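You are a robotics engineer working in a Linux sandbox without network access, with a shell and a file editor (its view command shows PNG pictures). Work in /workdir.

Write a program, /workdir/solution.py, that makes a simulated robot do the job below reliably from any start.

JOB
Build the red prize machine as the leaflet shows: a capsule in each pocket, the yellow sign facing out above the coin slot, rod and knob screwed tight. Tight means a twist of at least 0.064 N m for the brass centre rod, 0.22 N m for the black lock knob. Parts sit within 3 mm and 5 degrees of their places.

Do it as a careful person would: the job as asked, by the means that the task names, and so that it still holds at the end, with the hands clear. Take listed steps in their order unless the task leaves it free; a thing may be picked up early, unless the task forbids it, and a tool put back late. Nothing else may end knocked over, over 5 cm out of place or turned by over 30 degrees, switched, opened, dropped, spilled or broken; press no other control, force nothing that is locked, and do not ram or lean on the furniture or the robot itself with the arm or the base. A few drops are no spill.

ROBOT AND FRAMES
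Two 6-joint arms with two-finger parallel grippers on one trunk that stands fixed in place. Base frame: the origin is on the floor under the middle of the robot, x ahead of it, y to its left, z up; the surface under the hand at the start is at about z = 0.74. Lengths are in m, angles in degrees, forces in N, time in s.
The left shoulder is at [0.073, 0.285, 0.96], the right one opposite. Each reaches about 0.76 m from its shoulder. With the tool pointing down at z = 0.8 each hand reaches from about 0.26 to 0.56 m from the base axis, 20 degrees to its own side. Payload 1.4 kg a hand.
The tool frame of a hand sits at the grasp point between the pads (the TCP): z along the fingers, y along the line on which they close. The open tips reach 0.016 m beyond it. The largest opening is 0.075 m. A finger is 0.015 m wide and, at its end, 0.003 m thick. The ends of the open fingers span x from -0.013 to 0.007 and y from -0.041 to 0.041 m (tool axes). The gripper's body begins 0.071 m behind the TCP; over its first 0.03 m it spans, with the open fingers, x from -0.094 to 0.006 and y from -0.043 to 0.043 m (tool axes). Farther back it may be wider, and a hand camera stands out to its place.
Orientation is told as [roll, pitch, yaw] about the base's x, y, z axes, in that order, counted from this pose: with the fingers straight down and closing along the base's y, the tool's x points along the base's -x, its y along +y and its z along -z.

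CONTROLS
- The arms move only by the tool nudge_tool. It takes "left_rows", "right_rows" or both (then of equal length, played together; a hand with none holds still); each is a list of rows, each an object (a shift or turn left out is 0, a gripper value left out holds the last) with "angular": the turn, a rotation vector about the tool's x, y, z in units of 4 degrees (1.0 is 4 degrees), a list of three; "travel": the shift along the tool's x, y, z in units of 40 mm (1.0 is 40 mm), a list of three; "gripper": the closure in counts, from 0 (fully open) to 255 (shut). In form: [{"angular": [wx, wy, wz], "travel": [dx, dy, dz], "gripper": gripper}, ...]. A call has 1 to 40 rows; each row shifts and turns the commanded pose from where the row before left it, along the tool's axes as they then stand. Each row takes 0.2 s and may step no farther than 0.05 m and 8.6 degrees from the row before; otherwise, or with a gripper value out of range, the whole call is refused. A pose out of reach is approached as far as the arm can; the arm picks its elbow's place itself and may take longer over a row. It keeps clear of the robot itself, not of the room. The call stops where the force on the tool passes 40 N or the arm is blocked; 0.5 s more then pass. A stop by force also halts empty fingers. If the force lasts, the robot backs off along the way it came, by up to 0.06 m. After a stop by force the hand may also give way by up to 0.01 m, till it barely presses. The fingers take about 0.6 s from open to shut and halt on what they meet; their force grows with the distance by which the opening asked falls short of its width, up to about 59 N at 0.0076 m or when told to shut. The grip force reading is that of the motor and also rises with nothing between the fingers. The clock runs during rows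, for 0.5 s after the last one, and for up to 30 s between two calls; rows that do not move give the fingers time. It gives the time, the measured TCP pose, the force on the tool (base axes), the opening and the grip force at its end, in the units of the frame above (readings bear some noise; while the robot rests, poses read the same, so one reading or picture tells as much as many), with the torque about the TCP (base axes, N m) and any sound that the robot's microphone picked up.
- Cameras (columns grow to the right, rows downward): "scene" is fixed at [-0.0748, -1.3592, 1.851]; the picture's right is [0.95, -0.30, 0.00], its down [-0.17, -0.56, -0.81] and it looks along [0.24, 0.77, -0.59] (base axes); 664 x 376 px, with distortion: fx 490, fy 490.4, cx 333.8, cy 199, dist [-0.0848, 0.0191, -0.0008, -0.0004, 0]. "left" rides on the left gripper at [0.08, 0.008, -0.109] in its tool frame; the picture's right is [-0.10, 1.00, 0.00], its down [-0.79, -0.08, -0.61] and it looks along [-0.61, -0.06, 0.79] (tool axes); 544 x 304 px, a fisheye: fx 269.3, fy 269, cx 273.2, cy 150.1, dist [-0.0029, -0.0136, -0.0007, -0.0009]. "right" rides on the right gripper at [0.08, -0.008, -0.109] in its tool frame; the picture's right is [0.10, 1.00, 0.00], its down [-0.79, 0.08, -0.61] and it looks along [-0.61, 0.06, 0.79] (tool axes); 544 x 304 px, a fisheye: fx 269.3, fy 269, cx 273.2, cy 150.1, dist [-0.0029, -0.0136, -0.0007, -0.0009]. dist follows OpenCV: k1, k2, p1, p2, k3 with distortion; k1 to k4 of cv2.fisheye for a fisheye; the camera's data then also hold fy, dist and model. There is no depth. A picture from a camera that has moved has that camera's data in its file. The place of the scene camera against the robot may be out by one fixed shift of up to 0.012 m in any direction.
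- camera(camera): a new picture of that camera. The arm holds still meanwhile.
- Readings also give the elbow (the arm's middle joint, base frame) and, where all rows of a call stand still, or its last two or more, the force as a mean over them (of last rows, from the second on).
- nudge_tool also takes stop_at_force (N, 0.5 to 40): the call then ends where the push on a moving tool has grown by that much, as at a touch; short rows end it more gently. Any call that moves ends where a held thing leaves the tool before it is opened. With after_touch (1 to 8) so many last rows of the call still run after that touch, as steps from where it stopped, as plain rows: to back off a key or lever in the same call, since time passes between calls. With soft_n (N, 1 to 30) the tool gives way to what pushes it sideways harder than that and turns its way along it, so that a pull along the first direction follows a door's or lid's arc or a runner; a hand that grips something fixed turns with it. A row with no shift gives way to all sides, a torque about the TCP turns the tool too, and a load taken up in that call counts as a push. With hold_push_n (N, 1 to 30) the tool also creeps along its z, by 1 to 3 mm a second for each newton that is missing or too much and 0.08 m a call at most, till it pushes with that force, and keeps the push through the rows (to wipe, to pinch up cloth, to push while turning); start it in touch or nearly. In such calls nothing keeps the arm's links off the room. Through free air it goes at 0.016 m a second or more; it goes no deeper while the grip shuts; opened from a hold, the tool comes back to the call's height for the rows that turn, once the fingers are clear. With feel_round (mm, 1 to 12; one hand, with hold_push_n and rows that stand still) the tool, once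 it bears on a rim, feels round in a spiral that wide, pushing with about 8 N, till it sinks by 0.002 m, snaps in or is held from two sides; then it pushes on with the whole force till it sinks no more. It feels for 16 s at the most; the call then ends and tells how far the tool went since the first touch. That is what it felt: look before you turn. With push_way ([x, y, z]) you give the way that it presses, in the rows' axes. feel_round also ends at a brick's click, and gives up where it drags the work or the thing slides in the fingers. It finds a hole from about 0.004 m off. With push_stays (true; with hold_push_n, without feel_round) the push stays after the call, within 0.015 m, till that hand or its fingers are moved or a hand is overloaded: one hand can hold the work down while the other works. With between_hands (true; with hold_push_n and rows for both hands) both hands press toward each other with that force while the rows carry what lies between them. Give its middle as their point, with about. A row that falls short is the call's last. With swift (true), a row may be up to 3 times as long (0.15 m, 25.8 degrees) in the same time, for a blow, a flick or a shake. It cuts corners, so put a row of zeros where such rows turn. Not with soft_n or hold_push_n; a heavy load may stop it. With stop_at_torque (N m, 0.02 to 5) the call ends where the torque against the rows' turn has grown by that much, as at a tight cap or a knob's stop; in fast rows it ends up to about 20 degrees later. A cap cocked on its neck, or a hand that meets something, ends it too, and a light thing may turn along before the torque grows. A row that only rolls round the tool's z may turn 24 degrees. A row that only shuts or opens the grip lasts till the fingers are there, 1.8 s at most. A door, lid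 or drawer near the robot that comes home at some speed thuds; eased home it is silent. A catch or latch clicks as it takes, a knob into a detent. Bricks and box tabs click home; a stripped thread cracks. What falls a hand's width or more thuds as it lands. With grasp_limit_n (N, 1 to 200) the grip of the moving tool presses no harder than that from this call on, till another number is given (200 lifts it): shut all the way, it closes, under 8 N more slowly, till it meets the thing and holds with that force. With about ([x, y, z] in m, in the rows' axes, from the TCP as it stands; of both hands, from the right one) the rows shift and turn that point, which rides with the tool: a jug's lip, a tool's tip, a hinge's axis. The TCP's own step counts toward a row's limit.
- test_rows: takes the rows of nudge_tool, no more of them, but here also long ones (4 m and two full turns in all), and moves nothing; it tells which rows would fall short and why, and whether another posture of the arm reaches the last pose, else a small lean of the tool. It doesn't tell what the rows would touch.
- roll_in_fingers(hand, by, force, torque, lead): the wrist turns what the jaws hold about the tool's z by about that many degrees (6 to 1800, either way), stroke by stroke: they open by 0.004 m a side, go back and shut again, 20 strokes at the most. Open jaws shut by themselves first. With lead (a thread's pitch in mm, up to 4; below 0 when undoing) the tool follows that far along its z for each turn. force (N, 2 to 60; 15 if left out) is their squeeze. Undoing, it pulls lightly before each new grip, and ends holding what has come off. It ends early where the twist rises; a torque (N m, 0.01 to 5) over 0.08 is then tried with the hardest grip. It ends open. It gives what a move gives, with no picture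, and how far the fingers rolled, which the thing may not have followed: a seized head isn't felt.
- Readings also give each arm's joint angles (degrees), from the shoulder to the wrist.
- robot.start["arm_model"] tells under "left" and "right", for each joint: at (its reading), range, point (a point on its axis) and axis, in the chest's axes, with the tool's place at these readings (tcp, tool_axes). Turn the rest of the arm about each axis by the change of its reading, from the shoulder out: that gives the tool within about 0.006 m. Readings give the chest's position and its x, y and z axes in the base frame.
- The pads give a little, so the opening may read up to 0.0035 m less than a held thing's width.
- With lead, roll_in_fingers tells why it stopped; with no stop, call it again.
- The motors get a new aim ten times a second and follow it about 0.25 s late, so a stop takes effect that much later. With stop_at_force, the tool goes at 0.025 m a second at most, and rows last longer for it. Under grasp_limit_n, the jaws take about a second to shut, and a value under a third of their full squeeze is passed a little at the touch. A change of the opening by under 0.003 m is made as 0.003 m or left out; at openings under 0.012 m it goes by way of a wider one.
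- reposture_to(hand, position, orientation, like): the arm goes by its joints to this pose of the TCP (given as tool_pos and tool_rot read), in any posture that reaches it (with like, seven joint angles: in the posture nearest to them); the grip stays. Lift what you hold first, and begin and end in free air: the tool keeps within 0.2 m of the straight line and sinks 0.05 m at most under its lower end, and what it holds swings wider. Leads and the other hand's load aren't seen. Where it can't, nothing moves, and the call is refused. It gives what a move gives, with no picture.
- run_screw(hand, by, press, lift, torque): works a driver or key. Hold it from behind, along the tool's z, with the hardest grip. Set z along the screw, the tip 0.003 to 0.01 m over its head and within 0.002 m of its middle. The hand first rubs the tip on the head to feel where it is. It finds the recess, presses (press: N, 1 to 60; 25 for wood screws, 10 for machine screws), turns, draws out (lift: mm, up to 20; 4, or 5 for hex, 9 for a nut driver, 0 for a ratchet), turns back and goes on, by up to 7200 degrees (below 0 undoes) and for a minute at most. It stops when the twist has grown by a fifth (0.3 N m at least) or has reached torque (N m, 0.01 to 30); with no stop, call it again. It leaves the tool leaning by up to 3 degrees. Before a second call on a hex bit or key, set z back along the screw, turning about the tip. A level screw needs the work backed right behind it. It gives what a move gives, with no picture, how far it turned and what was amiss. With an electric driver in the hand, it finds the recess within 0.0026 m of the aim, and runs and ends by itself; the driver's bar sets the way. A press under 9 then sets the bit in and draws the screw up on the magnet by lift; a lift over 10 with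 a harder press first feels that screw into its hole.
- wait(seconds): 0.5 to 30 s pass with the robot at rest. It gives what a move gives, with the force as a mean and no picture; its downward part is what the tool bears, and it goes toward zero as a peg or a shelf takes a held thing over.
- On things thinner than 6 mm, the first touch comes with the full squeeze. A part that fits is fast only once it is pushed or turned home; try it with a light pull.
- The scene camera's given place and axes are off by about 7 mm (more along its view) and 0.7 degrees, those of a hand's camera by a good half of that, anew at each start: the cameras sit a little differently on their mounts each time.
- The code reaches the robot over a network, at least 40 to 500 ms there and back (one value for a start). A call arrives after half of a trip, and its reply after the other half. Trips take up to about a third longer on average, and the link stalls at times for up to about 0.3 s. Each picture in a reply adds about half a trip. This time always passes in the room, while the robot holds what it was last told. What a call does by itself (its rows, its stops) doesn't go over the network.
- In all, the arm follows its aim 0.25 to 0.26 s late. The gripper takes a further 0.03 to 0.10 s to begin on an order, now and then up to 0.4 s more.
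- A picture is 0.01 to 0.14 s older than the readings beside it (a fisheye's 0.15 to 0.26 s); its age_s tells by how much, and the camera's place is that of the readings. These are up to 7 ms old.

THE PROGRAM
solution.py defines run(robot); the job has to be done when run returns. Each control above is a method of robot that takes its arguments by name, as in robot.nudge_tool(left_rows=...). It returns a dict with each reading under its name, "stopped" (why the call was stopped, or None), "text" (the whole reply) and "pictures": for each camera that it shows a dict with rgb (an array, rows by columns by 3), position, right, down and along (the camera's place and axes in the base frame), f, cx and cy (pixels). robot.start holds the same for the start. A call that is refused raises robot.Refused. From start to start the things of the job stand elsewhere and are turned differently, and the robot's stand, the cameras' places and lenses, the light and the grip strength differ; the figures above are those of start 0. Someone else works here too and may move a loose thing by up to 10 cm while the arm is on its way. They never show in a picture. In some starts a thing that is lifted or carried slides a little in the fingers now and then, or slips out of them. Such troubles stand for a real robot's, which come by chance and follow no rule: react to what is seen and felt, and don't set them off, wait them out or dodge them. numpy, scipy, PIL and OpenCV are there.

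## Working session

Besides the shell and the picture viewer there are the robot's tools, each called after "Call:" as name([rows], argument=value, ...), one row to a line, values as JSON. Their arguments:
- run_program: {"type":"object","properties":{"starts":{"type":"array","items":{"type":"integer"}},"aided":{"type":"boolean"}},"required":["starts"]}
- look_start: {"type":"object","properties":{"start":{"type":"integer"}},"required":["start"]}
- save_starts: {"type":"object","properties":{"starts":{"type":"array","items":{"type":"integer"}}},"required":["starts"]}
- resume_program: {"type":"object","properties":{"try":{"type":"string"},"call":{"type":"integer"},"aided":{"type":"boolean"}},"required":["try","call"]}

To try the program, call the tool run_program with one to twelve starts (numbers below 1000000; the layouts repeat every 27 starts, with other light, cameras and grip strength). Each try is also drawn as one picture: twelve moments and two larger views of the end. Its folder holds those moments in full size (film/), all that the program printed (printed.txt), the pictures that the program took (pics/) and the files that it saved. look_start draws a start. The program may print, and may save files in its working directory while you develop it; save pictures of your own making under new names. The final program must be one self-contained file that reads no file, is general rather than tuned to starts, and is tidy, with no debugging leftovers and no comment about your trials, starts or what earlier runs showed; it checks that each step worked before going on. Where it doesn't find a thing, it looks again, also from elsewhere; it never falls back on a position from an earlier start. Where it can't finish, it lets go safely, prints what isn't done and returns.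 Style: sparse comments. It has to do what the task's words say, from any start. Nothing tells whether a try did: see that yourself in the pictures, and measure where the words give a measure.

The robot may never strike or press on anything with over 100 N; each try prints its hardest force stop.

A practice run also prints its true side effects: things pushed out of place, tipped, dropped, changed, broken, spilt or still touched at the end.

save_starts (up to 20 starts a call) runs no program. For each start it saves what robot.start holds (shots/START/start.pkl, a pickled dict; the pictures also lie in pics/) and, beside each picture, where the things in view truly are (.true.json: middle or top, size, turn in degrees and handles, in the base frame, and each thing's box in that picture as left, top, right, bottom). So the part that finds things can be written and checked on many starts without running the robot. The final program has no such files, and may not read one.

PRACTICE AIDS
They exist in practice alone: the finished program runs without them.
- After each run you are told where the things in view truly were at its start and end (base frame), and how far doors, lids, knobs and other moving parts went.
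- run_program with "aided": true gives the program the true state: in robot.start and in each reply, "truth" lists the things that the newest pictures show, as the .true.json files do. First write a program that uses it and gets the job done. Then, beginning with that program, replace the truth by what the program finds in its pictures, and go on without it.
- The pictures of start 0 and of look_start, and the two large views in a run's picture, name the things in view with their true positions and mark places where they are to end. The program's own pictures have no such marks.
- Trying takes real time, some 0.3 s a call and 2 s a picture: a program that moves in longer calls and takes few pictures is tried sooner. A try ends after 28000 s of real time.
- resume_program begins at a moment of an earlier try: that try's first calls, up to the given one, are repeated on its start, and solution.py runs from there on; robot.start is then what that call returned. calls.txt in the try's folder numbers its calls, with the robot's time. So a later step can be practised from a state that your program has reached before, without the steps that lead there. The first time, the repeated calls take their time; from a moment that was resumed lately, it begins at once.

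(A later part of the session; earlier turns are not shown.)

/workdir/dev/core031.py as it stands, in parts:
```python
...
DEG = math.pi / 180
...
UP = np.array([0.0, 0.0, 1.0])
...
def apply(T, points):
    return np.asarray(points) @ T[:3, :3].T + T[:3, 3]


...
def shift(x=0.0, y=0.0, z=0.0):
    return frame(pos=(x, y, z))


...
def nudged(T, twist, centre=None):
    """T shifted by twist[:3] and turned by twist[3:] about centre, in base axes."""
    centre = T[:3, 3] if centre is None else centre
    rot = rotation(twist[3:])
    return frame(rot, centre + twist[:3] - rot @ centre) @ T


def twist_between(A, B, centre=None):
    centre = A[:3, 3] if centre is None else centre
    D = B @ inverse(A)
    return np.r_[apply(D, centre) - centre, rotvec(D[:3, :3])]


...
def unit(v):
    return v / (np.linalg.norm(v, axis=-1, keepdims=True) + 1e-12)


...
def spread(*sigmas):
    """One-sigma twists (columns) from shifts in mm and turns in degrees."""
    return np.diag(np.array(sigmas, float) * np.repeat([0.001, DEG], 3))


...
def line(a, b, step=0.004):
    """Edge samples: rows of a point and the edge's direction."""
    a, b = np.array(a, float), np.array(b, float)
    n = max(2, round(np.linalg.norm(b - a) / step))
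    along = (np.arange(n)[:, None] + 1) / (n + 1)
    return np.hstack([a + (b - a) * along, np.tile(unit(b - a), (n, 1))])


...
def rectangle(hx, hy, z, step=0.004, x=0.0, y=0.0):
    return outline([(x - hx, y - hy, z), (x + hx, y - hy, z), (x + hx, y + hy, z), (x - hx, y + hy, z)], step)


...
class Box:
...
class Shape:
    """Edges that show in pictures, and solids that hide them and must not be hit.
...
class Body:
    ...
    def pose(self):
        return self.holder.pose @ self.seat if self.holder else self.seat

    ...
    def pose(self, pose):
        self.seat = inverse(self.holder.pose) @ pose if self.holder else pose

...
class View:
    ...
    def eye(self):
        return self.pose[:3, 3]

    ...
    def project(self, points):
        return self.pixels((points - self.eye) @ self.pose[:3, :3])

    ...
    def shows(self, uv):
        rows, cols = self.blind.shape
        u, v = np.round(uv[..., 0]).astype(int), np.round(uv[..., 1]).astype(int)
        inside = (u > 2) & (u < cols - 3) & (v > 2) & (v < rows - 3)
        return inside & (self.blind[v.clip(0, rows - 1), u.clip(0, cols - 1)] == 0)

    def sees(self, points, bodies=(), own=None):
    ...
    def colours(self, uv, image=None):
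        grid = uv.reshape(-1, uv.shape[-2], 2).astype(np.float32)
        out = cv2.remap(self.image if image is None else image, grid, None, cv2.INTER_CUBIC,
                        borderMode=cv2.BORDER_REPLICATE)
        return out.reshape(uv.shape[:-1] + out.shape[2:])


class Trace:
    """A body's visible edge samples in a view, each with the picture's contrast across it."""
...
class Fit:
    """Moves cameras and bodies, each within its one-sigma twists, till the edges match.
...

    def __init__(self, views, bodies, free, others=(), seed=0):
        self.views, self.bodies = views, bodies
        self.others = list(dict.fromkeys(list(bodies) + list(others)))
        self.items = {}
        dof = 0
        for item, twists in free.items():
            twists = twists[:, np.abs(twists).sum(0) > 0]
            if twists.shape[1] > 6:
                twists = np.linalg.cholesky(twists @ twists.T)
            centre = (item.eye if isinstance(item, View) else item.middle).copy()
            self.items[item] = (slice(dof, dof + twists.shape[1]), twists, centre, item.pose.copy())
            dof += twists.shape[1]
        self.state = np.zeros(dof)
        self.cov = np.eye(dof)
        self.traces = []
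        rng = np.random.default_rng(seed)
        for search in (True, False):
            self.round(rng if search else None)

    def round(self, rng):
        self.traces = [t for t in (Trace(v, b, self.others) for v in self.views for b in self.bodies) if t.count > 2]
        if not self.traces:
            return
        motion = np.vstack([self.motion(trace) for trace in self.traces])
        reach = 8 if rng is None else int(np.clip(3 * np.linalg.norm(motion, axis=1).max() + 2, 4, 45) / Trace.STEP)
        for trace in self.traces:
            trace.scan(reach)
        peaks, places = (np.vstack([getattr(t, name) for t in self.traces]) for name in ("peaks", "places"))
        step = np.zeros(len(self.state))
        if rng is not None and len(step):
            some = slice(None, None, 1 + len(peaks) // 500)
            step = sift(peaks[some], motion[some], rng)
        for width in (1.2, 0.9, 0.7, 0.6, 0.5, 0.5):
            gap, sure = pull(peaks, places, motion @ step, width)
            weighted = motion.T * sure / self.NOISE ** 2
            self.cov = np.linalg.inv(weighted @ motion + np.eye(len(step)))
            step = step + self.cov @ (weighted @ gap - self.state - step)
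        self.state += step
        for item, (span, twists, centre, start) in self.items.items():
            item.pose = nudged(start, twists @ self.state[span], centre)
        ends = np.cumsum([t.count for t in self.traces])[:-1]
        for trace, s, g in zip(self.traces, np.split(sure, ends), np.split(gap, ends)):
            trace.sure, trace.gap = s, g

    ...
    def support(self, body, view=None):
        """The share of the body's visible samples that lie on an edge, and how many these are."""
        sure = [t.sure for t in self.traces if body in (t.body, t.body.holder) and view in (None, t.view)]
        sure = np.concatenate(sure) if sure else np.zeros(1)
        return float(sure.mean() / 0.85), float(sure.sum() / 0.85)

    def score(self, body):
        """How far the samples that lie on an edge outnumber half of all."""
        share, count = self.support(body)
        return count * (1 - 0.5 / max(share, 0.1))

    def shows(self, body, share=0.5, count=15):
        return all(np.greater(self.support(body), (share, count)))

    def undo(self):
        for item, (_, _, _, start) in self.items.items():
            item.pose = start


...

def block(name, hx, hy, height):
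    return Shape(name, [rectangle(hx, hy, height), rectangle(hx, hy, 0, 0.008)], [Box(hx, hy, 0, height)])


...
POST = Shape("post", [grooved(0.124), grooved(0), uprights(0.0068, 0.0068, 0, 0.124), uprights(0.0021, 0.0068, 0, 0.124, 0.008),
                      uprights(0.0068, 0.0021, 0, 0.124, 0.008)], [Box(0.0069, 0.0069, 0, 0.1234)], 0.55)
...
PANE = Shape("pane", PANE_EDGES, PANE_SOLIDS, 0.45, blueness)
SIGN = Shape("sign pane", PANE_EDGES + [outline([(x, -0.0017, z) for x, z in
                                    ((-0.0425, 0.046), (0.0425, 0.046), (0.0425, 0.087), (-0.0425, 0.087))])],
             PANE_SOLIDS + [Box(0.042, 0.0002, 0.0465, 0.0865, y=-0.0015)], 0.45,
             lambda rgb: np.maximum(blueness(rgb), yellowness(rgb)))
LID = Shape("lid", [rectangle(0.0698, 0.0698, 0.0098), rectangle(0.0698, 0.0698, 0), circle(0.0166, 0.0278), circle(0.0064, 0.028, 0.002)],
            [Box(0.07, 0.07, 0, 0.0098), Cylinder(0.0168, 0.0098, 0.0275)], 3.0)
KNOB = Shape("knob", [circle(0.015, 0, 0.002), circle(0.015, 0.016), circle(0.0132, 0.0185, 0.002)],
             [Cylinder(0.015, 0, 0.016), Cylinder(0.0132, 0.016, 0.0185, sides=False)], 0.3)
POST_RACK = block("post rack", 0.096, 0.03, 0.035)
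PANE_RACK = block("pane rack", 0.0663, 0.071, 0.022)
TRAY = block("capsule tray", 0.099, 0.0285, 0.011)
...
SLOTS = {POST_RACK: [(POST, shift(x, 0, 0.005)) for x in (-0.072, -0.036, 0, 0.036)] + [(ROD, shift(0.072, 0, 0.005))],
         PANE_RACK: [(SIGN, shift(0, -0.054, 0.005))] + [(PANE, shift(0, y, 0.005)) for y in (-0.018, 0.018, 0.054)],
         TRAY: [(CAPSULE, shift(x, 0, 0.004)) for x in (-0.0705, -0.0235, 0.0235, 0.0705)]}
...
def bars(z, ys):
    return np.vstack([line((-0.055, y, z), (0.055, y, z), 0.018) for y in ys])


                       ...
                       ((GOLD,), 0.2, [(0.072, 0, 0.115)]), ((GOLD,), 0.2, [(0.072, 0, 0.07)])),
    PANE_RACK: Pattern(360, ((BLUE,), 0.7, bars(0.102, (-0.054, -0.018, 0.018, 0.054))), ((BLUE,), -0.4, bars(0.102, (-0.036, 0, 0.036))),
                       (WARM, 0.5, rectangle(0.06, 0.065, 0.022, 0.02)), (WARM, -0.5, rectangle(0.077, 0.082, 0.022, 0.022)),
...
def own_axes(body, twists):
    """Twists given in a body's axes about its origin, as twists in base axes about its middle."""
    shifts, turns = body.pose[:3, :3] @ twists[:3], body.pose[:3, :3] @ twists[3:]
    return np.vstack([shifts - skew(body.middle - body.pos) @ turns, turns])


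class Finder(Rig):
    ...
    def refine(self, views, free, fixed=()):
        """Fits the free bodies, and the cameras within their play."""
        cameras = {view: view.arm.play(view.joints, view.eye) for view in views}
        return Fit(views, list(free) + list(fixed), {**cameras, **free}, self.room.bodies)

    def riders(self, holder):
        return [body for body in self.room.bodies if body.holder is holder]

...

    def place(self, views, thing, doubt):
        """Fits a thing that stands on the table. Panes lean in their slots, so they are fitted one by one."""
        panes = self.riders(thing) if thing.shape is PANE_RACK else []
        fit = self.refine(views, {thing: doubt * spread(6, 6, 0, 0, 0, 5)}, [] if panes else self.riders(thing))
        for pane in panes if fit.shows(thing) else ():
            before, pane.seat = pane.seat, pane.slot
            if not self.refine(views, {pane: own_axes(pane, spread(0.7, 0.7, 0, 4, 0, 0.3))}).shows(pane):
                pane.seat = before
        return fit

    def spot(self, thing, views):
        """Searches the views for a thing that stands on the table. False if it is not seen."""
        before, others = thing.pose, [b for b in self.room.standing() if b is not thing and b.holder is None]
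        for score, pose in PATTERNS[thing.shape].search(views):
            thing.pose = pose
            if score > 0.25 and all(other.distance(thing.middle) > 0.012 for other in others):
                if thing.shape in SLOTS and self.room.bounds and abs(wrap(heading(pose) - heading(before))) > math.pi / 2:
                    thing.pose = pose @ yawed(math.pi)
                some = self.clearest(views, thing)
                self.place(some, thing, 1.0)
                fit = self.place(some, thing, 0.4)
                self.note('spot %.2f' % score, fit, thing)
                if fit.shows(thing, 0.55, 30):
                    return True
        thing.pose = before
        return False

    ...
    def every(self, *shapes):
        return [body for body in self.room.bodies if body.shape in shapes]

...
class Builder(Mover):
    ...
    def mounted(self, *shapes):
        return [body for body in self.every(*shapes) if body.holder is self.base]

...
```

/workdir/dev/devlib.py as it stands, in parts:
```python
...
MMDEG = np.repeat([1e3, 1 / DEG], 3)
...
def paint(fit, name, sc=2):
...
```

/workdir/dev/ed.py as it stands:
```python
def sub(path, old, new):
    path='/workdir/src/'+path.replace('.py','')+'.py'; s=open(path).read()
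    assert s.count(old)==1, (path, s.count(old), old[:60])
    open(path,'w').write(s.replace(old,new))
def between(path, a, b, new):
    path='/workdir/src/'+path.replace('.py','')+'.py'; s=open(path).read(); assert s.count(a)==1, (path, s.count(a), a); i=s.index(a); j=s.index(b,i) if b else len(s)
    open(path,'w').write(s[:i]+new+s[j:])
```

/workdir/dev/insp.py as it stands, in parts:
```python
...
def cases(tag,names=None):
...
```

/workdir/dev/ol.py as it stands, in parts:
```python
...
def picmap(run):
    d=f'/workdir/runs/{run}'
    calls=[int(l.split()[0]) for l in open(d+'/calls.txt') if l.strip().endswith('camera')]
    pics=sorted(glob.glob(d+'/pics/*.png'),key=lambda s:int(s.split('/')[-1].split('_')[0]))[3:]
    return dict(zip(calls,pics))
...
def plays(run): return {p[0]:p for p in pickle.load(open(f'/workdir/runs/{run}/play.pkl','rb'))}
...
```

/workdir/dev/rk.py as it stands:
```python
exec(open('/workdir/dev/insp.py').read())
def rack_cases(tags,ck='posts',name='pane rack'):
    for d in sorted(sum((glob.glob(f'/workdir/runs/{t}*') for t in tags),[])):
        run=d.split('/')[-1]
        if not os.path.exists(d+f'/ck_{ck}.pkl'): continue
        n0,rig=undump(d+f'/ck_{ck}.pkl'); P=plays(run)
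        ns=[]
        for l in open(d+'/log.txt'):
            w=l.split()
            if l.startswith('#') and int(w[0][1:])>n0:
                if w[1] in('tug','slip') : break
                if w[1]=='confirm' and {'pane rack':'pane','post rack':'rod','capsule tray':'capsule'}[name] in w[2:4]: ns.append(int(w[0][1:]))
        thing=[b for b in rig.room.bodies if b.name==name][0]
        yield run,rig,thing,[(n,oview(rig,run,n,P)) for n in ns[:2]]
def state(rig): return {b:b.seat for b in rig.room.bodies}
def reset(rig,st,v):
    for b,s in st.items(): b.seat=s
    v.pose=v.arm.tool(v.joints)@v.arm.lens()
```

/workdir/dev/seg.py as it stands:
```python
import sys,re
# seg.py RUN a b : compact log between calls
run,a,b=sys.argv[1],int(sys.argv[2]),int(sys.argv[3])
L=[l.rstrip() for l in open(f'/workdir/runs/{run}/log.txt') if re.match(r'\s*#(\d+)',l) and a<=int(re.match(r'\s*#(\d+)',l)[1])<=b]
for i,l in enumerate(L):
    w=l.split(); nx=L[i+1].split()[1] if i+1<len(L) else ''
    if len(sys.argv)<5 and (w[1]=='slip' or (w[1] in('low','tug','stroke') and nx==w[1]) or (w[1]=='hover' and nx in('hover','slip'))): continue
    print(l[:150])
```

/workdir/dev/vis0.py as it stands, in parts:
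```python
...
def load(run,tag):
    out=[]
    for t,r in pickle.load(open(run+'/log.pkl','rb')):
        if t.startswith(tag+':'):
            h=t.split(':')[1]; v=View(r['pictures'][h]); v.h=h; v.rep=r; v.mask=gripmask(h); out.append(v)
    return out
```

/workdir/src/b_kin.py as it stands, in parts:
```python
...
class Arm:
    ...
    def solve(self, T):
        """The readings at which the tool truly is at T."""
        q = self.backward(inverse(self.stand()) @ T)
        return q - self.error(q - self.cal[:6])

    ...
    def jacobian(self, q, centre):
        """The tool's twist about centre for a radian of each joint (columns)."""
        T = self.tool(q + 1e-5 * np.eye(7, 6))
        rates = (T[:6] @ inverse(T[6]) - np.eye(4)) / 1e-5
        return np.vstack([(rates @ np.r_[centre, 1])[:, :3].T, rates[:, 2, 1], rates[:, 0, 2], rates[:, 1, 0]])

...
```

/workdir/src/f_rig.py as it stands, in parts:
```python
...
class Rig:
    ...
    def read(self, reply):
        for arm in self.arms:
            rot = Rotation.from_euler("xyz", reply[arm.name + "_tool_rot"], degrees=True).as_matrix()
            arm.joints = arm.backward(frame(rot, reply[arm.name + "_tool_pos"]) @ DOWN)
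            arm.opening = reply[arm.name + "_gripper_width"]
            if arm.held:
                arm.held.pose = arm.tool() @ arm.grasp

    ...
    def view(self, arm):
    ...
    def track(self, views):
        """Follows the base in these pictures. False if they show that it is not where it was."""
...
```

```bash
cd /workdir && cat > /tmp/t3.py <<'EOF'
exec(open('/workdir/dev/rk.py').read())
for run,rig,rack,vs in rack_cases(['031_start69','031_start64','031_start72','031_start74']):
    P=plays(run); pm=picmap(run)
    for n,v in vs:
        p=[P[m] for m in sorted(P) if m<n and P[m][1]==v.arm.name][-1]
        d=json.load(open(pm[n][:-3]+'json'))
        print(run,n,p[0],'moved',(v.joints-p[4])/DEG,'aim-q',(p[2]-v.joints)/DEG,d.get('age_s'), 'cal',v.arm.cal[:9]/DEG)
EOF
python3 /tmp/t3.py; grep -E "^ *(54[4-9]|56[6-8]) " runs/031_start69/calls.txt; python3 -c "
import cv2,numpy as np
ims=[cv2.imread('runs/031_start64/f%04d_%s.jpg'%(n,t)) for n,t in ((723,'holder'),(729,'holder'))]
cv2.imwrite('/tmp/b.jpg',np.vstack(ims))
"; python3 dev/seg.py 031_start64 720 760 | cut -c1-150 | head -30
```

```text
031_start64 723 722 moved [-0.01 -0.12  0.22 -0.13  0.06  0.04] aim-q [-0.83  0.67 -0.44  0.61 -0.2  -0.56] 0.226 cal [ 0.06  0.28  0.17  1.87  2.12 -2.97  0.38  0.67  0.38]
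031_start64 729 728 moved [-0.01 -0.02 -0.17  0.25  0.01 -0.02] aim-q [-0.35  0.67 -0.02 -0.69  0.64 -0.62] 0.246 cal [ 0.06  0.28  0.17  1.87  2.12 -2.97  0.38  0.67  0.38]
031_start69 547 546 moved [-0.    0.02  0.01 -0.04 -0.11 -0.04] aim-q [ 0.13  0.01 -1.81  1.27 -0.24 -0.12] 0.217 cal [-0.47  0.35  0.57  1.91 -3.59 -3.56  0.44  0.48  0.31]
031_start69 568 567 moved [-0.02  0.01  0.05 -0.11 -0.12  0.06] aim-q [ 0.25  0.18 -1.53  1.    0.27  0.11] 0.235 cal [-0.47  0.35  0.57  1.91 -3.59 -3.56  0.44  0.48  0.31]
031_start72 576 575 moved [-0.    0.06  0.12  0.09  0.05  0.  ] aim-q [-0.03  0.86 -2.52  2.18 -0.07  0.22] 0.193 cal [ 0.15  0.5  -0.67  3.21  1.61  3.02  0.15  0.74  0.3 ]
031_start72 582 581 moved [ 0.01 -0.02  0.1  -0.05  0.03  0.03] aim-q [-0.02  1.71 -4.78  3.04  0.08 -0.1 ] 0.2 cal [ 0.15  0.5  -0.67  3.21  1.61  3.02  0.15  0.74  0.3 ]
031_start74 487 486 moved [-0.01  0.04 -0.08  0.15  0.01  0.02] aim-q [ 0.03  0.12  0.48 -0.88  0.48 -0.49] 0.202 cal [ 0.49 -0.18  0.16 -2.02  1.2   1.59  0.47  0.65  0.25]
031_start74 489 488 moved [ 0.03 -0.03 -0.06  0.16  0.07  0.03] aim-q [-0.05  0.03 -0.12 -0.28 -0.5  -0.26] 0.205 cal [ 0.49 -0.18  0.16 -2.02  1.2   1.59  0.47  0.65  0.25]
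544 1575.9 s camera
545 1579.6 s nudge_tool
546 1582.6 s nudge_tool
547 1582.9 s camera
548 1596.5 s nudge_tool
549 1596.8 s camera
566 1647.9 s nudge_tool
567 1651.9 s nudge_tool
568 1652.2 s camera
#720 inspect post 0.92/107 0.66/110 -0.2 0.1 0.3 0.1 -0.0 0.2 err 0.5 -0.2 0.0 tilt 0
#720 wide post 0.92/107 0.66/110 -0.3 0.1 0.3 0.1 -0.0 0.3 err 0.5 -0.2 0.0 tilt 0
#723 holder pane rack 0.48/77
#723 confirm sign pane 0.37/74 err 11.6 -0.5 0.1 tilt 6
#727 spot 1.11 pane rack 0.84/111 0.94/110
#729 holder pane rack 0.85/106
#729 confirm sign pane 0.78/153 err -2.0 -1.8 0.0 tilt 6
#729 drag pane rack right tilt 50: 7 of 7
#732 holder pane rack 0.99/3
#732 confirm sign pane 0.13/10 err -2.4 -1.8 0.0 tilt 6
#732 trouble the sign pane is not under the hand
#734 holder pane rack 0.93/142
#734 confirm sign pane 0.77/155 err -1.1 -1.2 0.1 tilt 6
#734 drag pane rack right tilt 50: 7 of 7
#739 holder pane rack 0.99/4
#739 confirm sign pane 0.12/10 err -1.1 -1.1 0.0 tilt 6
#739 trouble the sign pane is not under the hand
#741 holder pane rack 0.83/104
#741 confirm sign pane 0.76/153 err -0.1 -2.7 0.0 tilt 6
#741 drag pane rack right tilt 50: 7 of 7
#744 holder pane rack 0.99/2
#744 confirm sign pane 0.16/12 err -1.1 -2.6 0.0 tilt 6
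#744 trouble the sign pane is not under the hand
#746 holder pane rack 0.84/113
#746 confirm sign pane 0.80/161 err -0.2 -4.3 0.0 tilt 6
#746 drag pane rack right tilt 50: 7 of 7
#750 holder pane rack 0.88/8
#750 confirm sign pane 0.10/8 err -1.5 -3.1 0.0 tilt 6
#750 trouble the sign pane is not under the hand
#752 holder pane rack 0.92/127
```

View /tmp/b.jpg

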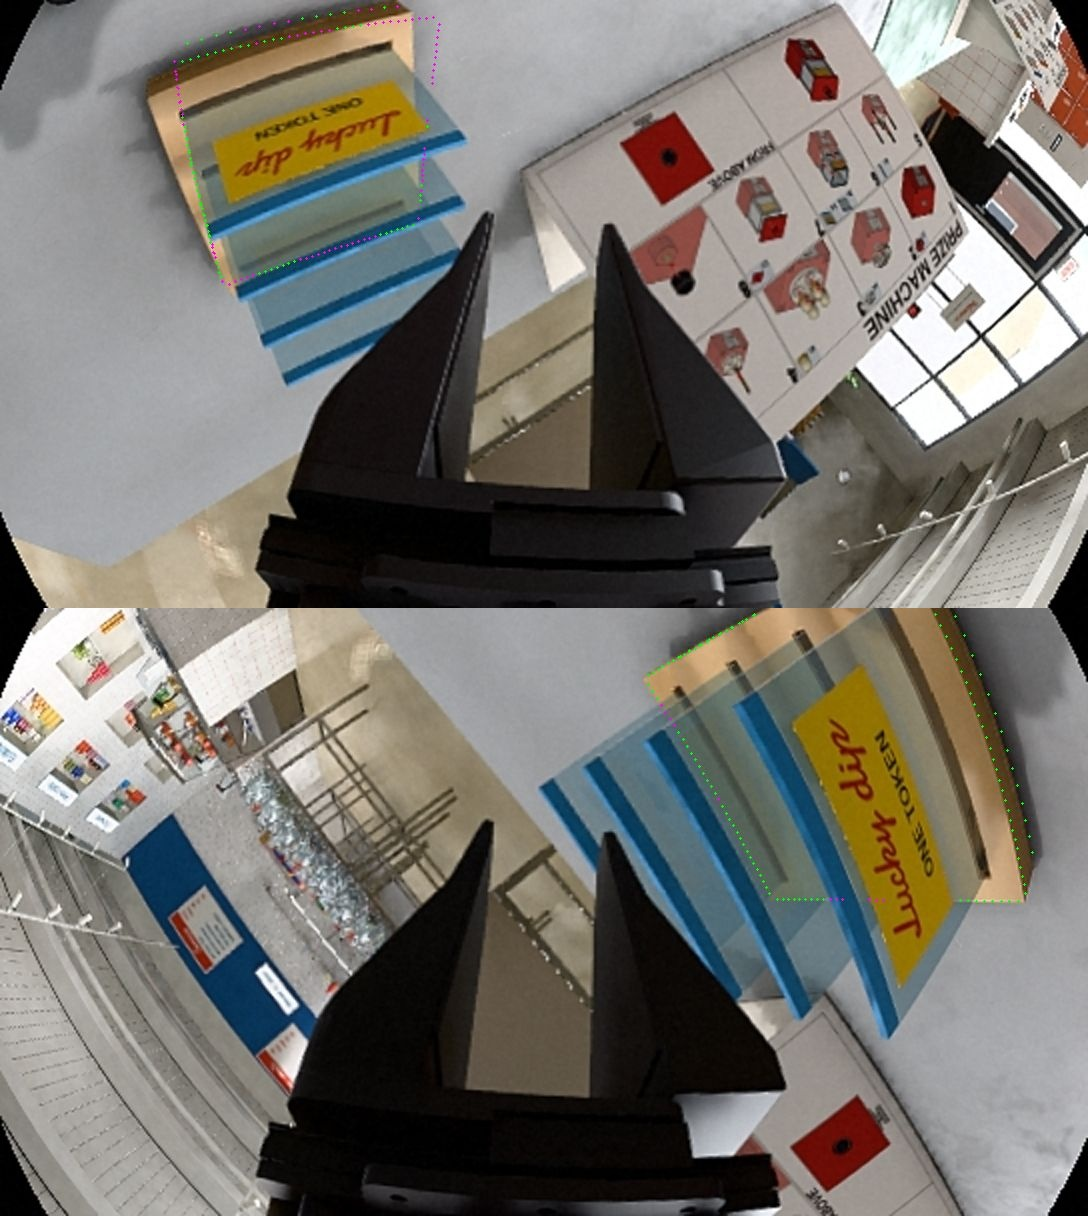

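```bash
cd /workdir && cat > /tmp/t4.py <<'EOF'
exec(open('/workdir/dev/rk.py').read())
for run,rig,rack,vs in rack_cases(['031_start69']):
    st=state(rig); n,v=vs[0]; p0=v.pose.copy()
    fit=rig.place([v],rack,0.7); print(twist_between(p0,v.pose)*MMDEG, fit.state)
    t=fit.traces[0]
    for i in (10,20,45,80,110,130):
        o=np.arange(-10,11)*.5
        c=v.colours((t.uv[i]+o[:,None]*t.normal[i])[None])[0]
        print(i,t.local[i]*1e3, np.round((c[2:]-c[:-2]).sum(1)/3**.5).astype(int))
EOF
python3 /tmp/t4.py
```

```text
[ 4.46  1.94 -1.01  0.4  -1.47  0.36] [ 0.62  0.26  0.7  -0.03 -0.84  0.06  2.43  0.15 -0.06]
10 [-23.4 -71.   22. ] [  7   6   6   8   9   5  -6 -45 -85 -97 -81 -52 -21   8  23  35  37  40  40]
20 [ 15.6 -71.   22. ] [  6   6   6   6   5  -1 -10 -35 -61 -80 -81 -58 -25   1  11  24  31  46  57]
45 [ 66.3  -19.72  22.  ] [ -2   1   2   1   0  -1   0   3   5   6   5   3   1   1  -2  -6 -11 -16 -19]
80 [-7.8 71.  22. ] [-33 -16  -6   0  -1   0   1  12  32  44  37  22   9  -1  -1   0   0  -1  -2]
110 [-66.3   -7.89  22.  ] [ -3  -4  -3  -3  -2  -2   6  15  26  32  18  -7 -26 -31 -29 -20 -11  -5   0]
130 [-29.47 -71.     0.  ] [ 3  3  2  2  1  2  1 15 37 64 85 77 42 12  5  1  3  5  5]
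```

```bash
cd /workdir && cat > /tmp/t5.py <<'EOF'
exec(open('/workdir/dev/rk.py').read())
for run,rig,rack,vs in rack_cases(['031_start69']):
    st=state(rig); n,v=vs[1]; fit=rig.place([v],rack,0.7); st=state(rig)
    n,v=vs[0]; p0=v.pose.copy()
    bodies=[rack]+rig.riders(rack)+[rig.base]+rig.mounted(POST)+rig.every(LID,KNOB)
    fit=Fit([v],bodies,{},rig.room.bodies); paint(fit,'/tmp/a.jpg',3)
    fit=Fit([v],bodies,{v:spread(4,4,4,1,1,1)},rig.room.bodies); print(twist_between(p0,v.pose)*MMDEG,[fit.support(b) for b in bodies])
    print(np.linalg.solve(v.arm.jacobian(v.joints,p0[:3,3]),twist_between(p0,v.pose))/DEG)
EOF
python3 /tmp/t5.py
```

```text
[-0.06  1.75 -0.89 -0.03 -0.46  0.27] [(0.7623649452815352, 484.86410519905644), (0.7404249126513253, 149.5658323555677), (0.8082106981243348, 95.3688623786715), (0.7355328184134415, 71.34668338610383), (0.7573810775377643, 66.64953482332325), (0.8748738736585874, 167.10090986879018), (0.0, 0.0), (0.0, 0.0), (0.8644311083281534, 118.42706184095702), (0.8425505182316092, 13.480808291705747), (0.775472772380407, 104.68882427135495), (0.0, 0.0)]
[ 0.31 -0.18  0.38 -0.63  0.17 -0.03]
```

View /tmp/a.jpg

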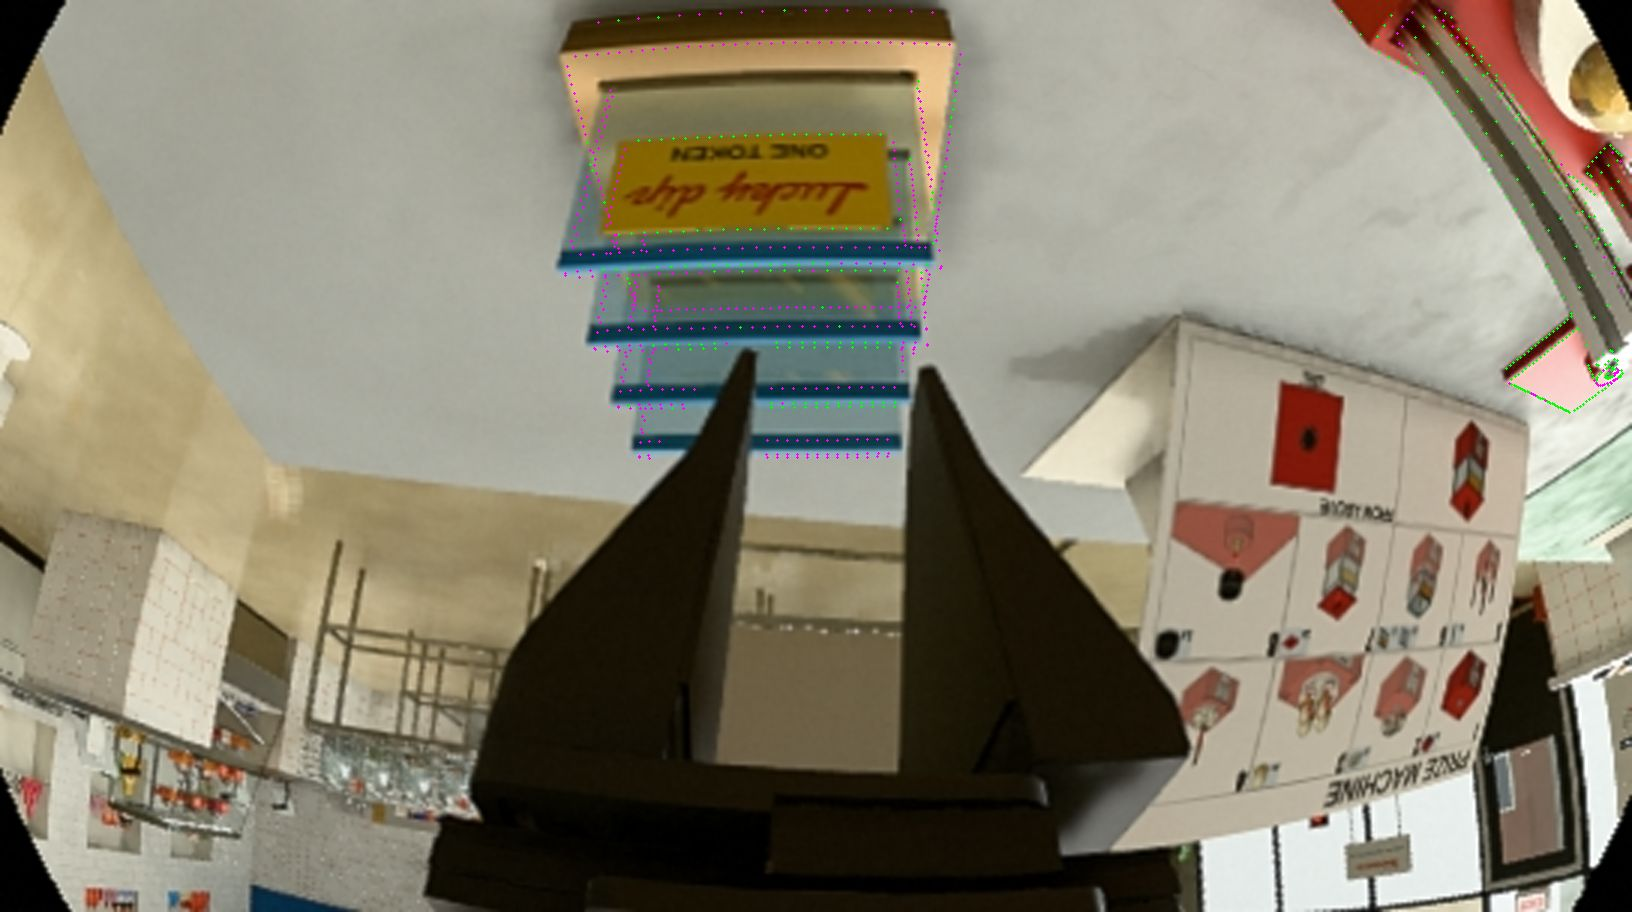

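```bash
cd /workdir && cat > /tmp/t6.py <<'EOF'
exec(open('/workdir/dev/rk.py').read())
C=[]
for run,rig,rack,vs in rack_cases(['031','028']):
    st=state(rig)
    for n,v in vs:
        best=None
        for k in range(8):
            reset(rig,st,v); rack.pose=nudged(rack.pose,np.random.default_rng(k).normal(0,1,6)*np.diag(spread(6,6,0,0,0,3))*(k>0))
            fit=rig.refine([v],{rack:0.7*spread(6,6,0,0,0,5)})
            if best is None or fit.score(rack)>best[0]: best=(fit.score(rack),rack.pose.copy(),v.pose.copy(),fit.support(rack))
        if best[3][1]>90 and best[3][0]>.75: C.append((run,n,rig,rack,v,st,best[1],best[2]))
print(len(C))
E0=PANE_RACK.edges
def slots(hx,hy,step=0.006): return np.vstack([rectangle(hx,hy,0.022,step,0,y) for y in (-0.054,-0.018,0.018,0.054)])
for hy in (0.0018,0.0021,0.0024,0.0027,0.003):
    PANE_RACK.edges=slots(0.054,hy); S=[]
    for run,n,rig,rack,v,st,pose,cam in C:
        reset(rig,st,v); rack.pose=pose; v.pose=cam
        S.append(Fit([v],[rack],{rack:spread(.5,.5,0,0,0,.1)},rig.room.bodies).support(rack)[0])
    print(hy,np.mean(S),np.min(S))
for name,E,g in (('plain',E0,2),('slots',np.vstack([E0,slots(.054,.0024)]),2),('slots4',np.vstack([E0,slots(.054,.0024)]),4),('sparse',np.vstack([E0,slots(.054,.0024,.01)]),2),('sparse4',np.vstack([E0,slots(.054,.0024,.01)]),4)):
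    PANE_RACK.edges=E; PANE_RACK.grain=g; R=[]
    for run,n,rig,rack,v,st,pose,cam in C:
        for k in range(8):
            reset(rig,st,v); rack.pose=nudged(pose,np.random.default_rng(k+n).normal(0,1,6)*np.diag(spread(5,5,0,0,0,2)))
            fit=rig.refine([v],{rack:0.7*spread(6,6,0,0,0,5)})
            R.append((np.linalg.norm((rack.pose-pose)[:2,3])*1e3,fit.support(rack)[0]))
    R=np.array(R); ok=R[:,0]<3
    print(name,'ok %.2f'%ok.mean(),'good shares',np.percentile(R[ok,1],[0,5,50]),'bad shares',np.percentile(R[~ok,1],[50,90,100]) if (~ok).any() else '')
EOF
time python3 /tmp/t6.py
```

```text
24
0.0018 0.6654187167555782 0.28990726758569846
0.0021 0.7170548261749672 0.29489394269309355
0.0024 0.7586032751569212 0.2763237451804676
0.0027 0.7710884598799318 0.2749385023945035
0.003 0.752291415187277 0.29430511796432146
plain ok 0.85 good shares [0.75 0.77 0.88] bad shares [0.76 0.9  0.95]
slots ok 0.82 good shares [0.68 0.74 0.84] bad shares [0.77 0.83 0.89]
slots4 ok 0.83 good shares [0.6  0.67 0.79] bad shares [0.69 0.75 0.84]
sparse ok 0.89 good shares [0.58 0.71 0.84] bad shares [0.71 0.79 0.89]
sparse4 ok 0.86 good shares [0.54 0.63 0.79] bad shares [0.68 0.73 0.78]
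real	0m55.240s
user	0m34.236s
sys	0m0.279s
```

```bash
cd /workdir && cat > /tmp/t7.py <<'EOF'
exec(open('/workdir/dev/rk.py').read())
sift0=sift
def sift1(peaks, motion, rng, draws=600):
    count, dof = motion.shape
    reach = peaks.shape[1] // 2
    rows = np.arange(count)[:, None] * peaks.shape[1]
    motion = (motion / Trace.STEP).astype(np.float32)
    gain = motion.T @ motion / count
    steps = rng.standard_normal((draws, dof))
    for blur in np.geomspace(max(1.2, A * np.sqrt(gain.trace())), 1.2, 9).tolist()+[1.2]*4:
        kernel = np.exp(-0.5 * (np.arange(-int(3 * blur), int(3 * blur) + 1) / blur) ** 2)
        field = 1 - np.exp(-1.5 * cv2.filter2D(peaks, -1, kernel[None], borderType=cv2.BORDER_CONSTANT))
        field[:, [0, -1]] = 0
        index = (motion @ steps.T.astype(np.float32) + reach + 0.5).clip(0, 2 * reach).astype(np.int32)
        score = field.ravel()[rows + index].sum(0) - 0.4 * (steps ** 2).sum(1)
        best = steps[np.argsort(-score)[:draws // K]]
        root = np.linalg.cholesky(np.linalg.inv(gain / (B*blur) ** 2 + 6*np.eye(dof)))
        steps = np.vstack([best, np.tile(best, (K-1, 1)) + rng.standard_normal(((K-1)*len(best), dof)) @ root.T])
    return best[0]
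E0=PANE_RACK.edges
def slots(hx,hy,step=0.006): return np.vstack([rectangle(hx,hy,0.022,step,0,y) for y in (-0.054,-0.018,0.018,0.054)])
PANE_RACK.edges=np.vstack([E0,slots(.054,.0026,.01)]); PANE_RACK.grain=3
C=[]
for run,rig,rack,vs in rack_cases(['031','028']):
    st=state(rig)
    for n,v in vs:
        best=None
        for k in range(12):
            reset(rig,st,v); rack.pose=nudged(rack.pose,np.random.default_rng(k).normal(0,1,6)*np.diag(spread(6,6,0,0,0,3))*(k>0))
            fit=rig.refine([v],{rack:0.4*spread(6,6,0,0,0,5)})
            if best is None or fit.score(rack)>best[0]: best=(fit.score(rack),rack.pose.copy(),v.pose.copy(),fit.support(rack))
        if best[3][1]>90 and best[3][0]>.65: C.append((run,n,rig,rack,v,st,best[1],best[2])); print(run,n,'%.2f/%d'%best[3],(twist_between(st[rack],best[1])*MMDEG)[[0,1,5]],end=' | ')
print()
for name,sift,A,B,K in (('old',sift0,0,0,0),('new',sift1,.3,.7,10),('new',sift1,.2,1,10),('new',sift1,.2,.7,6),('new',sift1,.15,1,6)):
    R=[]; t0=time.process_time()
    for run,n,rig,rack,v,st,pose,cam in C:
        for k in range(8):
            reset(rig,st,v); rack.pose=nudged(pose,np.random.default_rng(k+n).normal(0,1,6)*np.diag(spread(5,5,0,0,0,2)))
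            fit=rig.refine([v],{rack:0.7*spread(6,6,0,0,0,5)})
            R.append((np.linalg.norm((rack.pose-pose)[:2,3])*1e3,fit.support(rack)[0]))
    R=np.array(R); ok=R[:,0]<4
    print(name,A,B,K,'ok %.2f'%ok.mean(),'good shares',np.percentile(R[ok,1],[0,5,50]),'bad shares',np.percentile(R[~ok,1],[50,90,100]) if (~ok).any() else '',np.sort(R[~ok,0]).round(),'%.0f ms'%((time.process_time()-t0)/len(R)*1e3))
EOF
time python3 /tmp/t7.py
```

```text
028_start0 544 0.89/186 [-0.82 -0.02 -0.04] | 028_start11 630 0.86/199 [-2.3  -2.64 -0.33] | 028_start11 636 0.84/102 [ 5.37  0.67 -0.17] | 028_start13 607 0.84/222 [-2.    1.28  0.31] | 028_start17 651 0.82/203 [0.57 4.7  0.41] | 028_start17 670 0.85/164 [-2.32  3.32  0.32] | 028_start21 605 0.79/170 [-2.36 -2.72 -0.01] | 028_start21 608 0.73/115 [-2.76 -1.19 -0.44] | 028_start26 713 0.73/149 [-3.91  0.08 -0.49] | 028_start26 718 0.77/106 [-3.51 -0.12 -0.19] | 028_start5 659 0.80/199 [-3.93  2.37  0.37] | 028_start7 499 0.82/173 [-1.89 -1.47 -0.07] | 028_start7 501 0.74/141 [-1.36 -0.08  0.04] | 028_start8 799 0.75/155 [ 1.55  2.28 -0.48] | 031_start59 697 0.75/156 [-3.01 -0.95  0.11] | 031_start62 638 0.90/189 [-2.15  1.91 -0.08] | 031_start64 729 0.78/131 [ -3.79 -14.34   7.07] | 031_start66 618 0.90/194 [-4.32  2.09  0.26] | 031_start69 547 0.78/157 [-2.34 -0.86 -0.44] | 031_start69 568 0.84/224 [-6.23 -2.99 -0.24] | 031_start70 625 0.86/172 [-2.16 -0.28 -0.26] | 031_start70 629 0.83/111 [-1.34  3.08  0.01] | 031_start72 576 0.67/142 [-1.03  2.    0.14] | 031_start72 582 0.68/94 [-1.98  1.66 -0.38] | 031_start73 552 0.75/169 [ 0.15  1.3  -0.2 ] | 031_start73 554 0.74/152 [-3.14 -1.84 -0.34] | 031_start74 487 0.82/187 [-4.4   0.04 -0.11] | 031_start74 489 0.85/202 [-0.8   0.09 -0.03] | 031_start76 565 0.81/182 [-4.38 -1.33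 -0.25] | 031_start80 622 0.83/198 [-0.94  0.43 -0.09] | 031_start80 626 0.79/107 [-0.81  1.81  0.1 ] | 
old 0 0 0 ok 0.94 good shares [0.65 0.67 0.81] bad shares [0.68 0.75 0.75] [ 4.  5.  8.  8.  8.  8.  8.  8.  9. 10. 13. 13. 15. 19.] 22 ms
new 0.3 0.7 10 ok 0.96 good shares [0.64 0.68 0.81] bad shares [0.74 0.75 0.75] [ 4.  8.  8.  8.  8.  8. 13. 16. 16.] 32 ms
new 0.2 1 10 ok 0.97 good shares [0.64 0.68 0.81] bad shares [0.7  0.75 0.75] [ 4.  8.  8.  8. 13. 16. 16.] 32 ms
new 0.2 0.7 6 ok 0.97 good shares [0.64 0.68 0.81] bad shares [0.7  0.75 0.75] [ 4.  8.  8.  8. 13. 16. 16.] 35 ms
new 0.15 1 6 ok 0.96 good shares [0.64 0.68 0.81] bad shares [0.67 0.75 0.75] [ 4.  8.  8.  8.  8. 11. 13. 16. 16. 19.] 35 ms
real	1m7.242s
user	0m49.106s
sys	0m0.240s
```

```bash
cd /workdir && cat > /tmp/e3.py <<'EOF'
exec(open('/workdir/dev/ed.py').read())
sub('d_parts','''def block(name, hx, hy, height):
    return Shape(name, [rectangle(hx, hy, height), rectangle(hx, hy, 0, 0.008)], [Box(hx, hy, 0, height)])''',
'''def block(name, hx, hy, height, slots=(), grain=2.0):
    return Shape(name, [rectangle(hx, hy, height), rectangle(hx, hy, 0, 0.008), *slots], [Box(hx, hy, 0, height)], grain=grain)''')
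sub('d_parts','''PANE_RACK = block("pane rack", 0.0663, 0.071, 0.022)''','''PANE_ROW = (-0.054, -0.018, 0.018, 0.054)
PANE_RACK = block("pane rack", 0.0663, 0.071, 0.022, [rectangle(0.054, 0.0026, 0.022, 0.01, y=y) for y in PANE_ROW], 3.0)''')
sub('d_parts','''[(SIGN, shift(0, -0.054, 0.005))] + [(PANE, shift(0, y, 0.005)) for y in (-0.018, 0.018, 0.054)],''','''[(shape, shift(0, y, 0.005)) for shape, y in zip((SIGN, PANE, PANE, PANE), PANE_ROW)],''')
sub('d_parts','bars(0.102, (-0.054, -0.018, 0.018, 0.054))','bars(0.102, PANE_ROW)')
between('g_find','    def place(','    def spot(','''    def place(self, views, thing, doubt):
        """Fits a thing that stands on the table. Panes lean in their slots, so they are fitted one by one."""
        panes, fits = self.riders(thing) if thing.shape is PANE_RACK else [], []
        for share in (0.4, 0.7, 1.0):
            fits.append(self.refine(views, {thing: share * doubt * spread(6, 6, 0, 0, 0, 5)}, [] if panes else self.riders(thing)))
            fits[-1].undo()
        fit = max(fits, key=lambda fit: fit.score(thing))
        fit.adopt()
        for pane in panes if fit.shows(thing) else ():
            before, pane.seat = pane.seat, pane.slot
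            if not self.refine(views, {pane: own_axes(pane, spread(0.7, 0.7, 0, 4, 0, 0.3))}).shows(pane):
                pane.seat = before
            fit.adopt()
        return fit

''')
sub('c_vis','''        self.state += step
        for item, (span, twists, centre, start) in self.items.items():
            item.pose = nudged(start, twists @ self.state[span], centre)
''','''        self.state += step
        self.adopt()
''')
sub('c_vis','''    def undo(self):''','''    def adopt(self):
        for item, (span, twists, centre, start) in self.items.items():
            item.pose = nudged(start, twists @ self.state[span], centre)

    def undo(self):''')
sub('c_vis',', others=(), seed=0):',', others=()):')
sub('c_vis','''        rng = np.random.default_rng(seed)
        for search in (True, False):
            self.round(rng if search else None)
''','''        self.round(np.random.default_rng(0))
        self.round(None)
''')
EOF
python3 /tmp/e3.py; cat > /tmp/t8.py <<'EOF'
exec(open('/workdir/dev/insp.py').read())
import pickle
tint={PANE:PANE.tint,SIGN:SIGN.tint}
for run,n,rig,part,views,w in cases('031',('pane','sign')):
    rig.track(views); out=[]
    part.shape.tint=tint[part.shape]
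    fit=rig.refine(views,{part:own_axes(part,spread(1,1,1.5,.5,.5,1))},[rig.base])
    part.shape.tint=None; f2=Fit(views,[part],{},rig.room.bodies); part.shape.tint=tint[part.shape]; f1=Fit(views,[part],{},rig.room.bodies)
    for t,u in zip(f1.traces,f2.traces):
        top=t.local[:,2]>0.093; low=t.local[:,2]<0.007
        pts=apply(part.pose,line((-.04,0,.003),(.04,0,.003))[:,:3]); s=t.view.sees(pts,[b for b in rig.room.bodies if b is not part])
        c=np.median(t.view.colours(t.view.project(pts)[None])[0][s],0).astype(int) if s.any() else ''
        m=lambda x:'%.2f'%(x.mean()/.85) if len(x) else '  - '
        out.append(f'{t.view.arm.name[0]} along {abs(unit(part.middle+UP*.05-t.view.eye)@part.pose[:3,0]):.2f} top {m(t.sure[top])} {m(u.sure[top])}/{top.sum()} low {m(t.sure[low])} {m(u.sure[low])}/{low.sum()} {c}')
    print(run[-2:],n,' | '.join(out))
EOF
time python3 /tmp/t8.py
```

```text
59 784 r along 0.75 top 0.82 0.83/81 low   -    - /0 [106  95  95] | l along 0.45 top 0.73 0.75/75 low 0.35 0.69/56 [57 61 72]
59 823 r along 0.75 top 0.87 0.90/81 low   -    - /0 [133 118 113] | l along 0.22 top 0.74 0.78/74 low 0.61 0.93/78 [15 33 54]
59 872 r along 0.83 top 0.87 0.89/81 low   -    - /0 [131 109 111] | l along 0.47 top 0.79 0.84/81 low 0.90 0.90/75 [ 49 106 145]
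59 940 r along 0.92 top 0.50 0.71/79 low   -    - /0  | l along 0.27 top 0.80 0.83/72 low   -    - /0 
62 953 r along 0.82 top 0.85 0.86/81 low   -    - /0 [129 130 132] | l along 0.34 top 0.76 0.78/80 low 0.37 0.53/54 [33 50 67]
62 992 r along 0.86 top 0.32 0.75/80 low   -    - /0  | l along 0.70 top 0.70 0.72/70 low 0.46 0.98/71 [23 23 50]
62 1038 r along 0.88 top 0.80 0.80/79 low   -    - /0  | l along 0.49 top 0.79 0.82/81 low 0.60 0.63/38 [ 92 164 227]
62 1115 r along 0.91 top 0.30 0.59/80 low   -    - /0  | l along 0.43 top 0.64 0.67/72 low 0.03 0.45/38 [111 119 113]
64 834 r along 0.95 top 0.38 0.86/80 low   -    - /0  | l along 0.00 top 0.66 0.68/79 low 0.18 0.71/65 [39 34 58]
64 881 r along 0.90 top 0.85 0.86/81 low   -    - /0  | l along 0.43 top 0.75 0.77/72 low 0.65 0.66/67 [ 77 140 206]
64 927 r along 0.81 top 0.91 0.91/81 low   -    - /0 [107 106 115] | l along 0.48 top 0.74 0.76/69 low 0.26 0.72/46 [52 53 61]
64 993 r along 0.71 top 0.86 0.90/67 low   -    - /0 [109 104 111] | l along 0.35 top 0.79 0.80/81 low 0.50 0.93/75 [32 35 62]
69 917 r along 0.82 top 0.81 0.82/81 low   -    - /0 [111  93  93] | l along 0.22 top 0.75 0.79/73 low 0.35 0.76/31 [60 75 82]
69 960 r along 0.82 top 0.68 0.78/81 low   -    - /0 [174 113 116] | l along 0.67 top 0.83 0.87/81 low 0.35 0.78/74 [11  5 20]
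69 997 r along 0.97 top 0.30 0.92/78 low   -    - /0  | l along 0.61 top 0.80 0.85/67 low 0.01 0.71/53 [33 35 38]
70 683 r along 0.72 top 0.93 0.93/81 low   -    - /0 [102  93 113] | l along 0.30 top 0.80 0.85/66 low 0.40 0.78/49 [25 24 48]
70 719 r along 0.74 top 0.88 0.88/81 low   -    - /0 [124  97 107] | l along 0.50 top 0.88 0.89/81 low 0.62 0.78/60 [ 5  1 18]
70 760 r along 0.82 top 0.96 0.96/81 low   -    - /0 [104 111 120] | l along 0.60 top 0.78 0.81/81 low 0.80 0.82/75 [ 34  82 123]
70 801 r along 0.81 top 0.82 0.82/81 low   -    - /0 [158  94 111] | l along 0.36 top 0.65 0.69/81 low 0.16 0.52/48 [50 47 56]
72 636 r along 0.91 top 0.00 0.17/80 low   -    - /0  | l along 0.44 top 0.87 0.92/81 low 0.63 0.82/62 [13  2 20]
72 697 r along 0.82 top 0.94 0.95/106 low   -    - /0 [ 22  80 108] | l along 0.46 top 0.79 0.83/71 low 0.00 0.66/36 [79 74 55]
72 746 r along 0.96 top 0.00 0.39/79 low   -    - /0  | l along 0.32 top 0.74 0.78/29 low 0.01 0.72/54 [48 37 46]
73 591 r along 0.76 top 0.88 0.89/81 low   -    - /0 [94 58 72] | l along 0.33 top 0.71 0.72/72 low 0.54 0.67/53 [37 48 70]
73 640 r along 0.75 top 0.82 0.83/81 low   -    - /0 [92 79 94] | l along 0.55 top 0.79 0.79/76 low 0.74 0.96/75 [14 20 46]
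73 681 r along 0.85 top 0.75 0.79/80 low   -    - /0  | l along 0.62 top 0.82 0.82/81 low 0.46 0.78/62 [27 38 61]
73 721 r along 0.85 top 0.79 0.79/81 low   -    - /0  | l along 0.32 top 0.69 0.69/81 low 0.86 0.86/78 [ 34  82 133]
74 530 r along 0.82 top 0.85 0.86/81 low   -    - /0 [85 73 86] | l along 0.35 top 0.84 0.84/81 low 0.89 0.89/75 [ 35  80 130]
74 581 r along 0.71 top 0.82 0.83/81 low   -    - /0 [167 102 114] | l along 0.23 top 0.85 0.87/71 low 0.56 0.76/29 [ 71  87 106]
74 617 r along 0.81 top 0.83 0.84/81 low   -    - /0 [113  77  97] | l along 0.69 top 0.80 0.83/73 low 0.10 0.63/56 [ 75  91 107]
74 654 r along 0.72 top 0.92 0.92/81 low   -    - /0 [105  99 109] | l along 0.49 top 0.81 0.82/81 low 0.56 0.96/75 [ 5  6 28]
76 654 r along 0.91 top 0.17 0.66/79 low   -    - /0  | l along 0.36 top 0.64 0.69/75 low 0.34 0.70/50 [16 47 69]
76 706 r along 0.79 top 0.65 0.84/81 low   -    - /0 [126  91  94] | l along 0.51 top 0.83 0.87/81 low 0.86 0.88/75 [24 65 91]
76 765 r along 0.81 top 0.87 0.88/81 low   -    - /0 [100 100 104] | l along 0.56 top 0.78 0.80/74 low 0.00 0.54/35 [85 81 70]
76 807 r along 0.90 top 0.78 0.82/78 low   -    - /0  | l along 0.15 top 0.81 0.81/80 low 0.81 0.81/52 [ 72 144 187]
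80 713 r along 0.92 top 0.92 0.93/80 low   -    - /0  | l along 0.43 top 0.63 0.67/65 low 0.68 0.71/77 [ 97 135 187]
80 749 r along 0.84 top 0.89 0.89/81 low   -    - /0 [224 221 219] | l along 0.55 top 0.88 0.91/71 low 0.48 0.75/35 [28 53 83]
80 793 r along 0.71 top 0.71 0.78/81 low   -    - /0 [210 142 151] | l along 0.07 top 0.80 0.83/82 low 0.54 0.83/78 [24 31 57]
80 839 r along 0.82 top 0.49 0.80/81 low   -    - /0 [245 230 225] | l along 0.56 top 0.82 0.83/81 low 0.11 0.53/43 [124 134 143]
80 901 r along 0.81 top 0.52 0.72/81 low   -    - /0 [221 137 146] | l along 0.08 top 0.77 0.83/82 low 0.01 0.64/61 [53 48 68]
real	0m10.240s
user	0m9.765s
sys	0m0.320s
```

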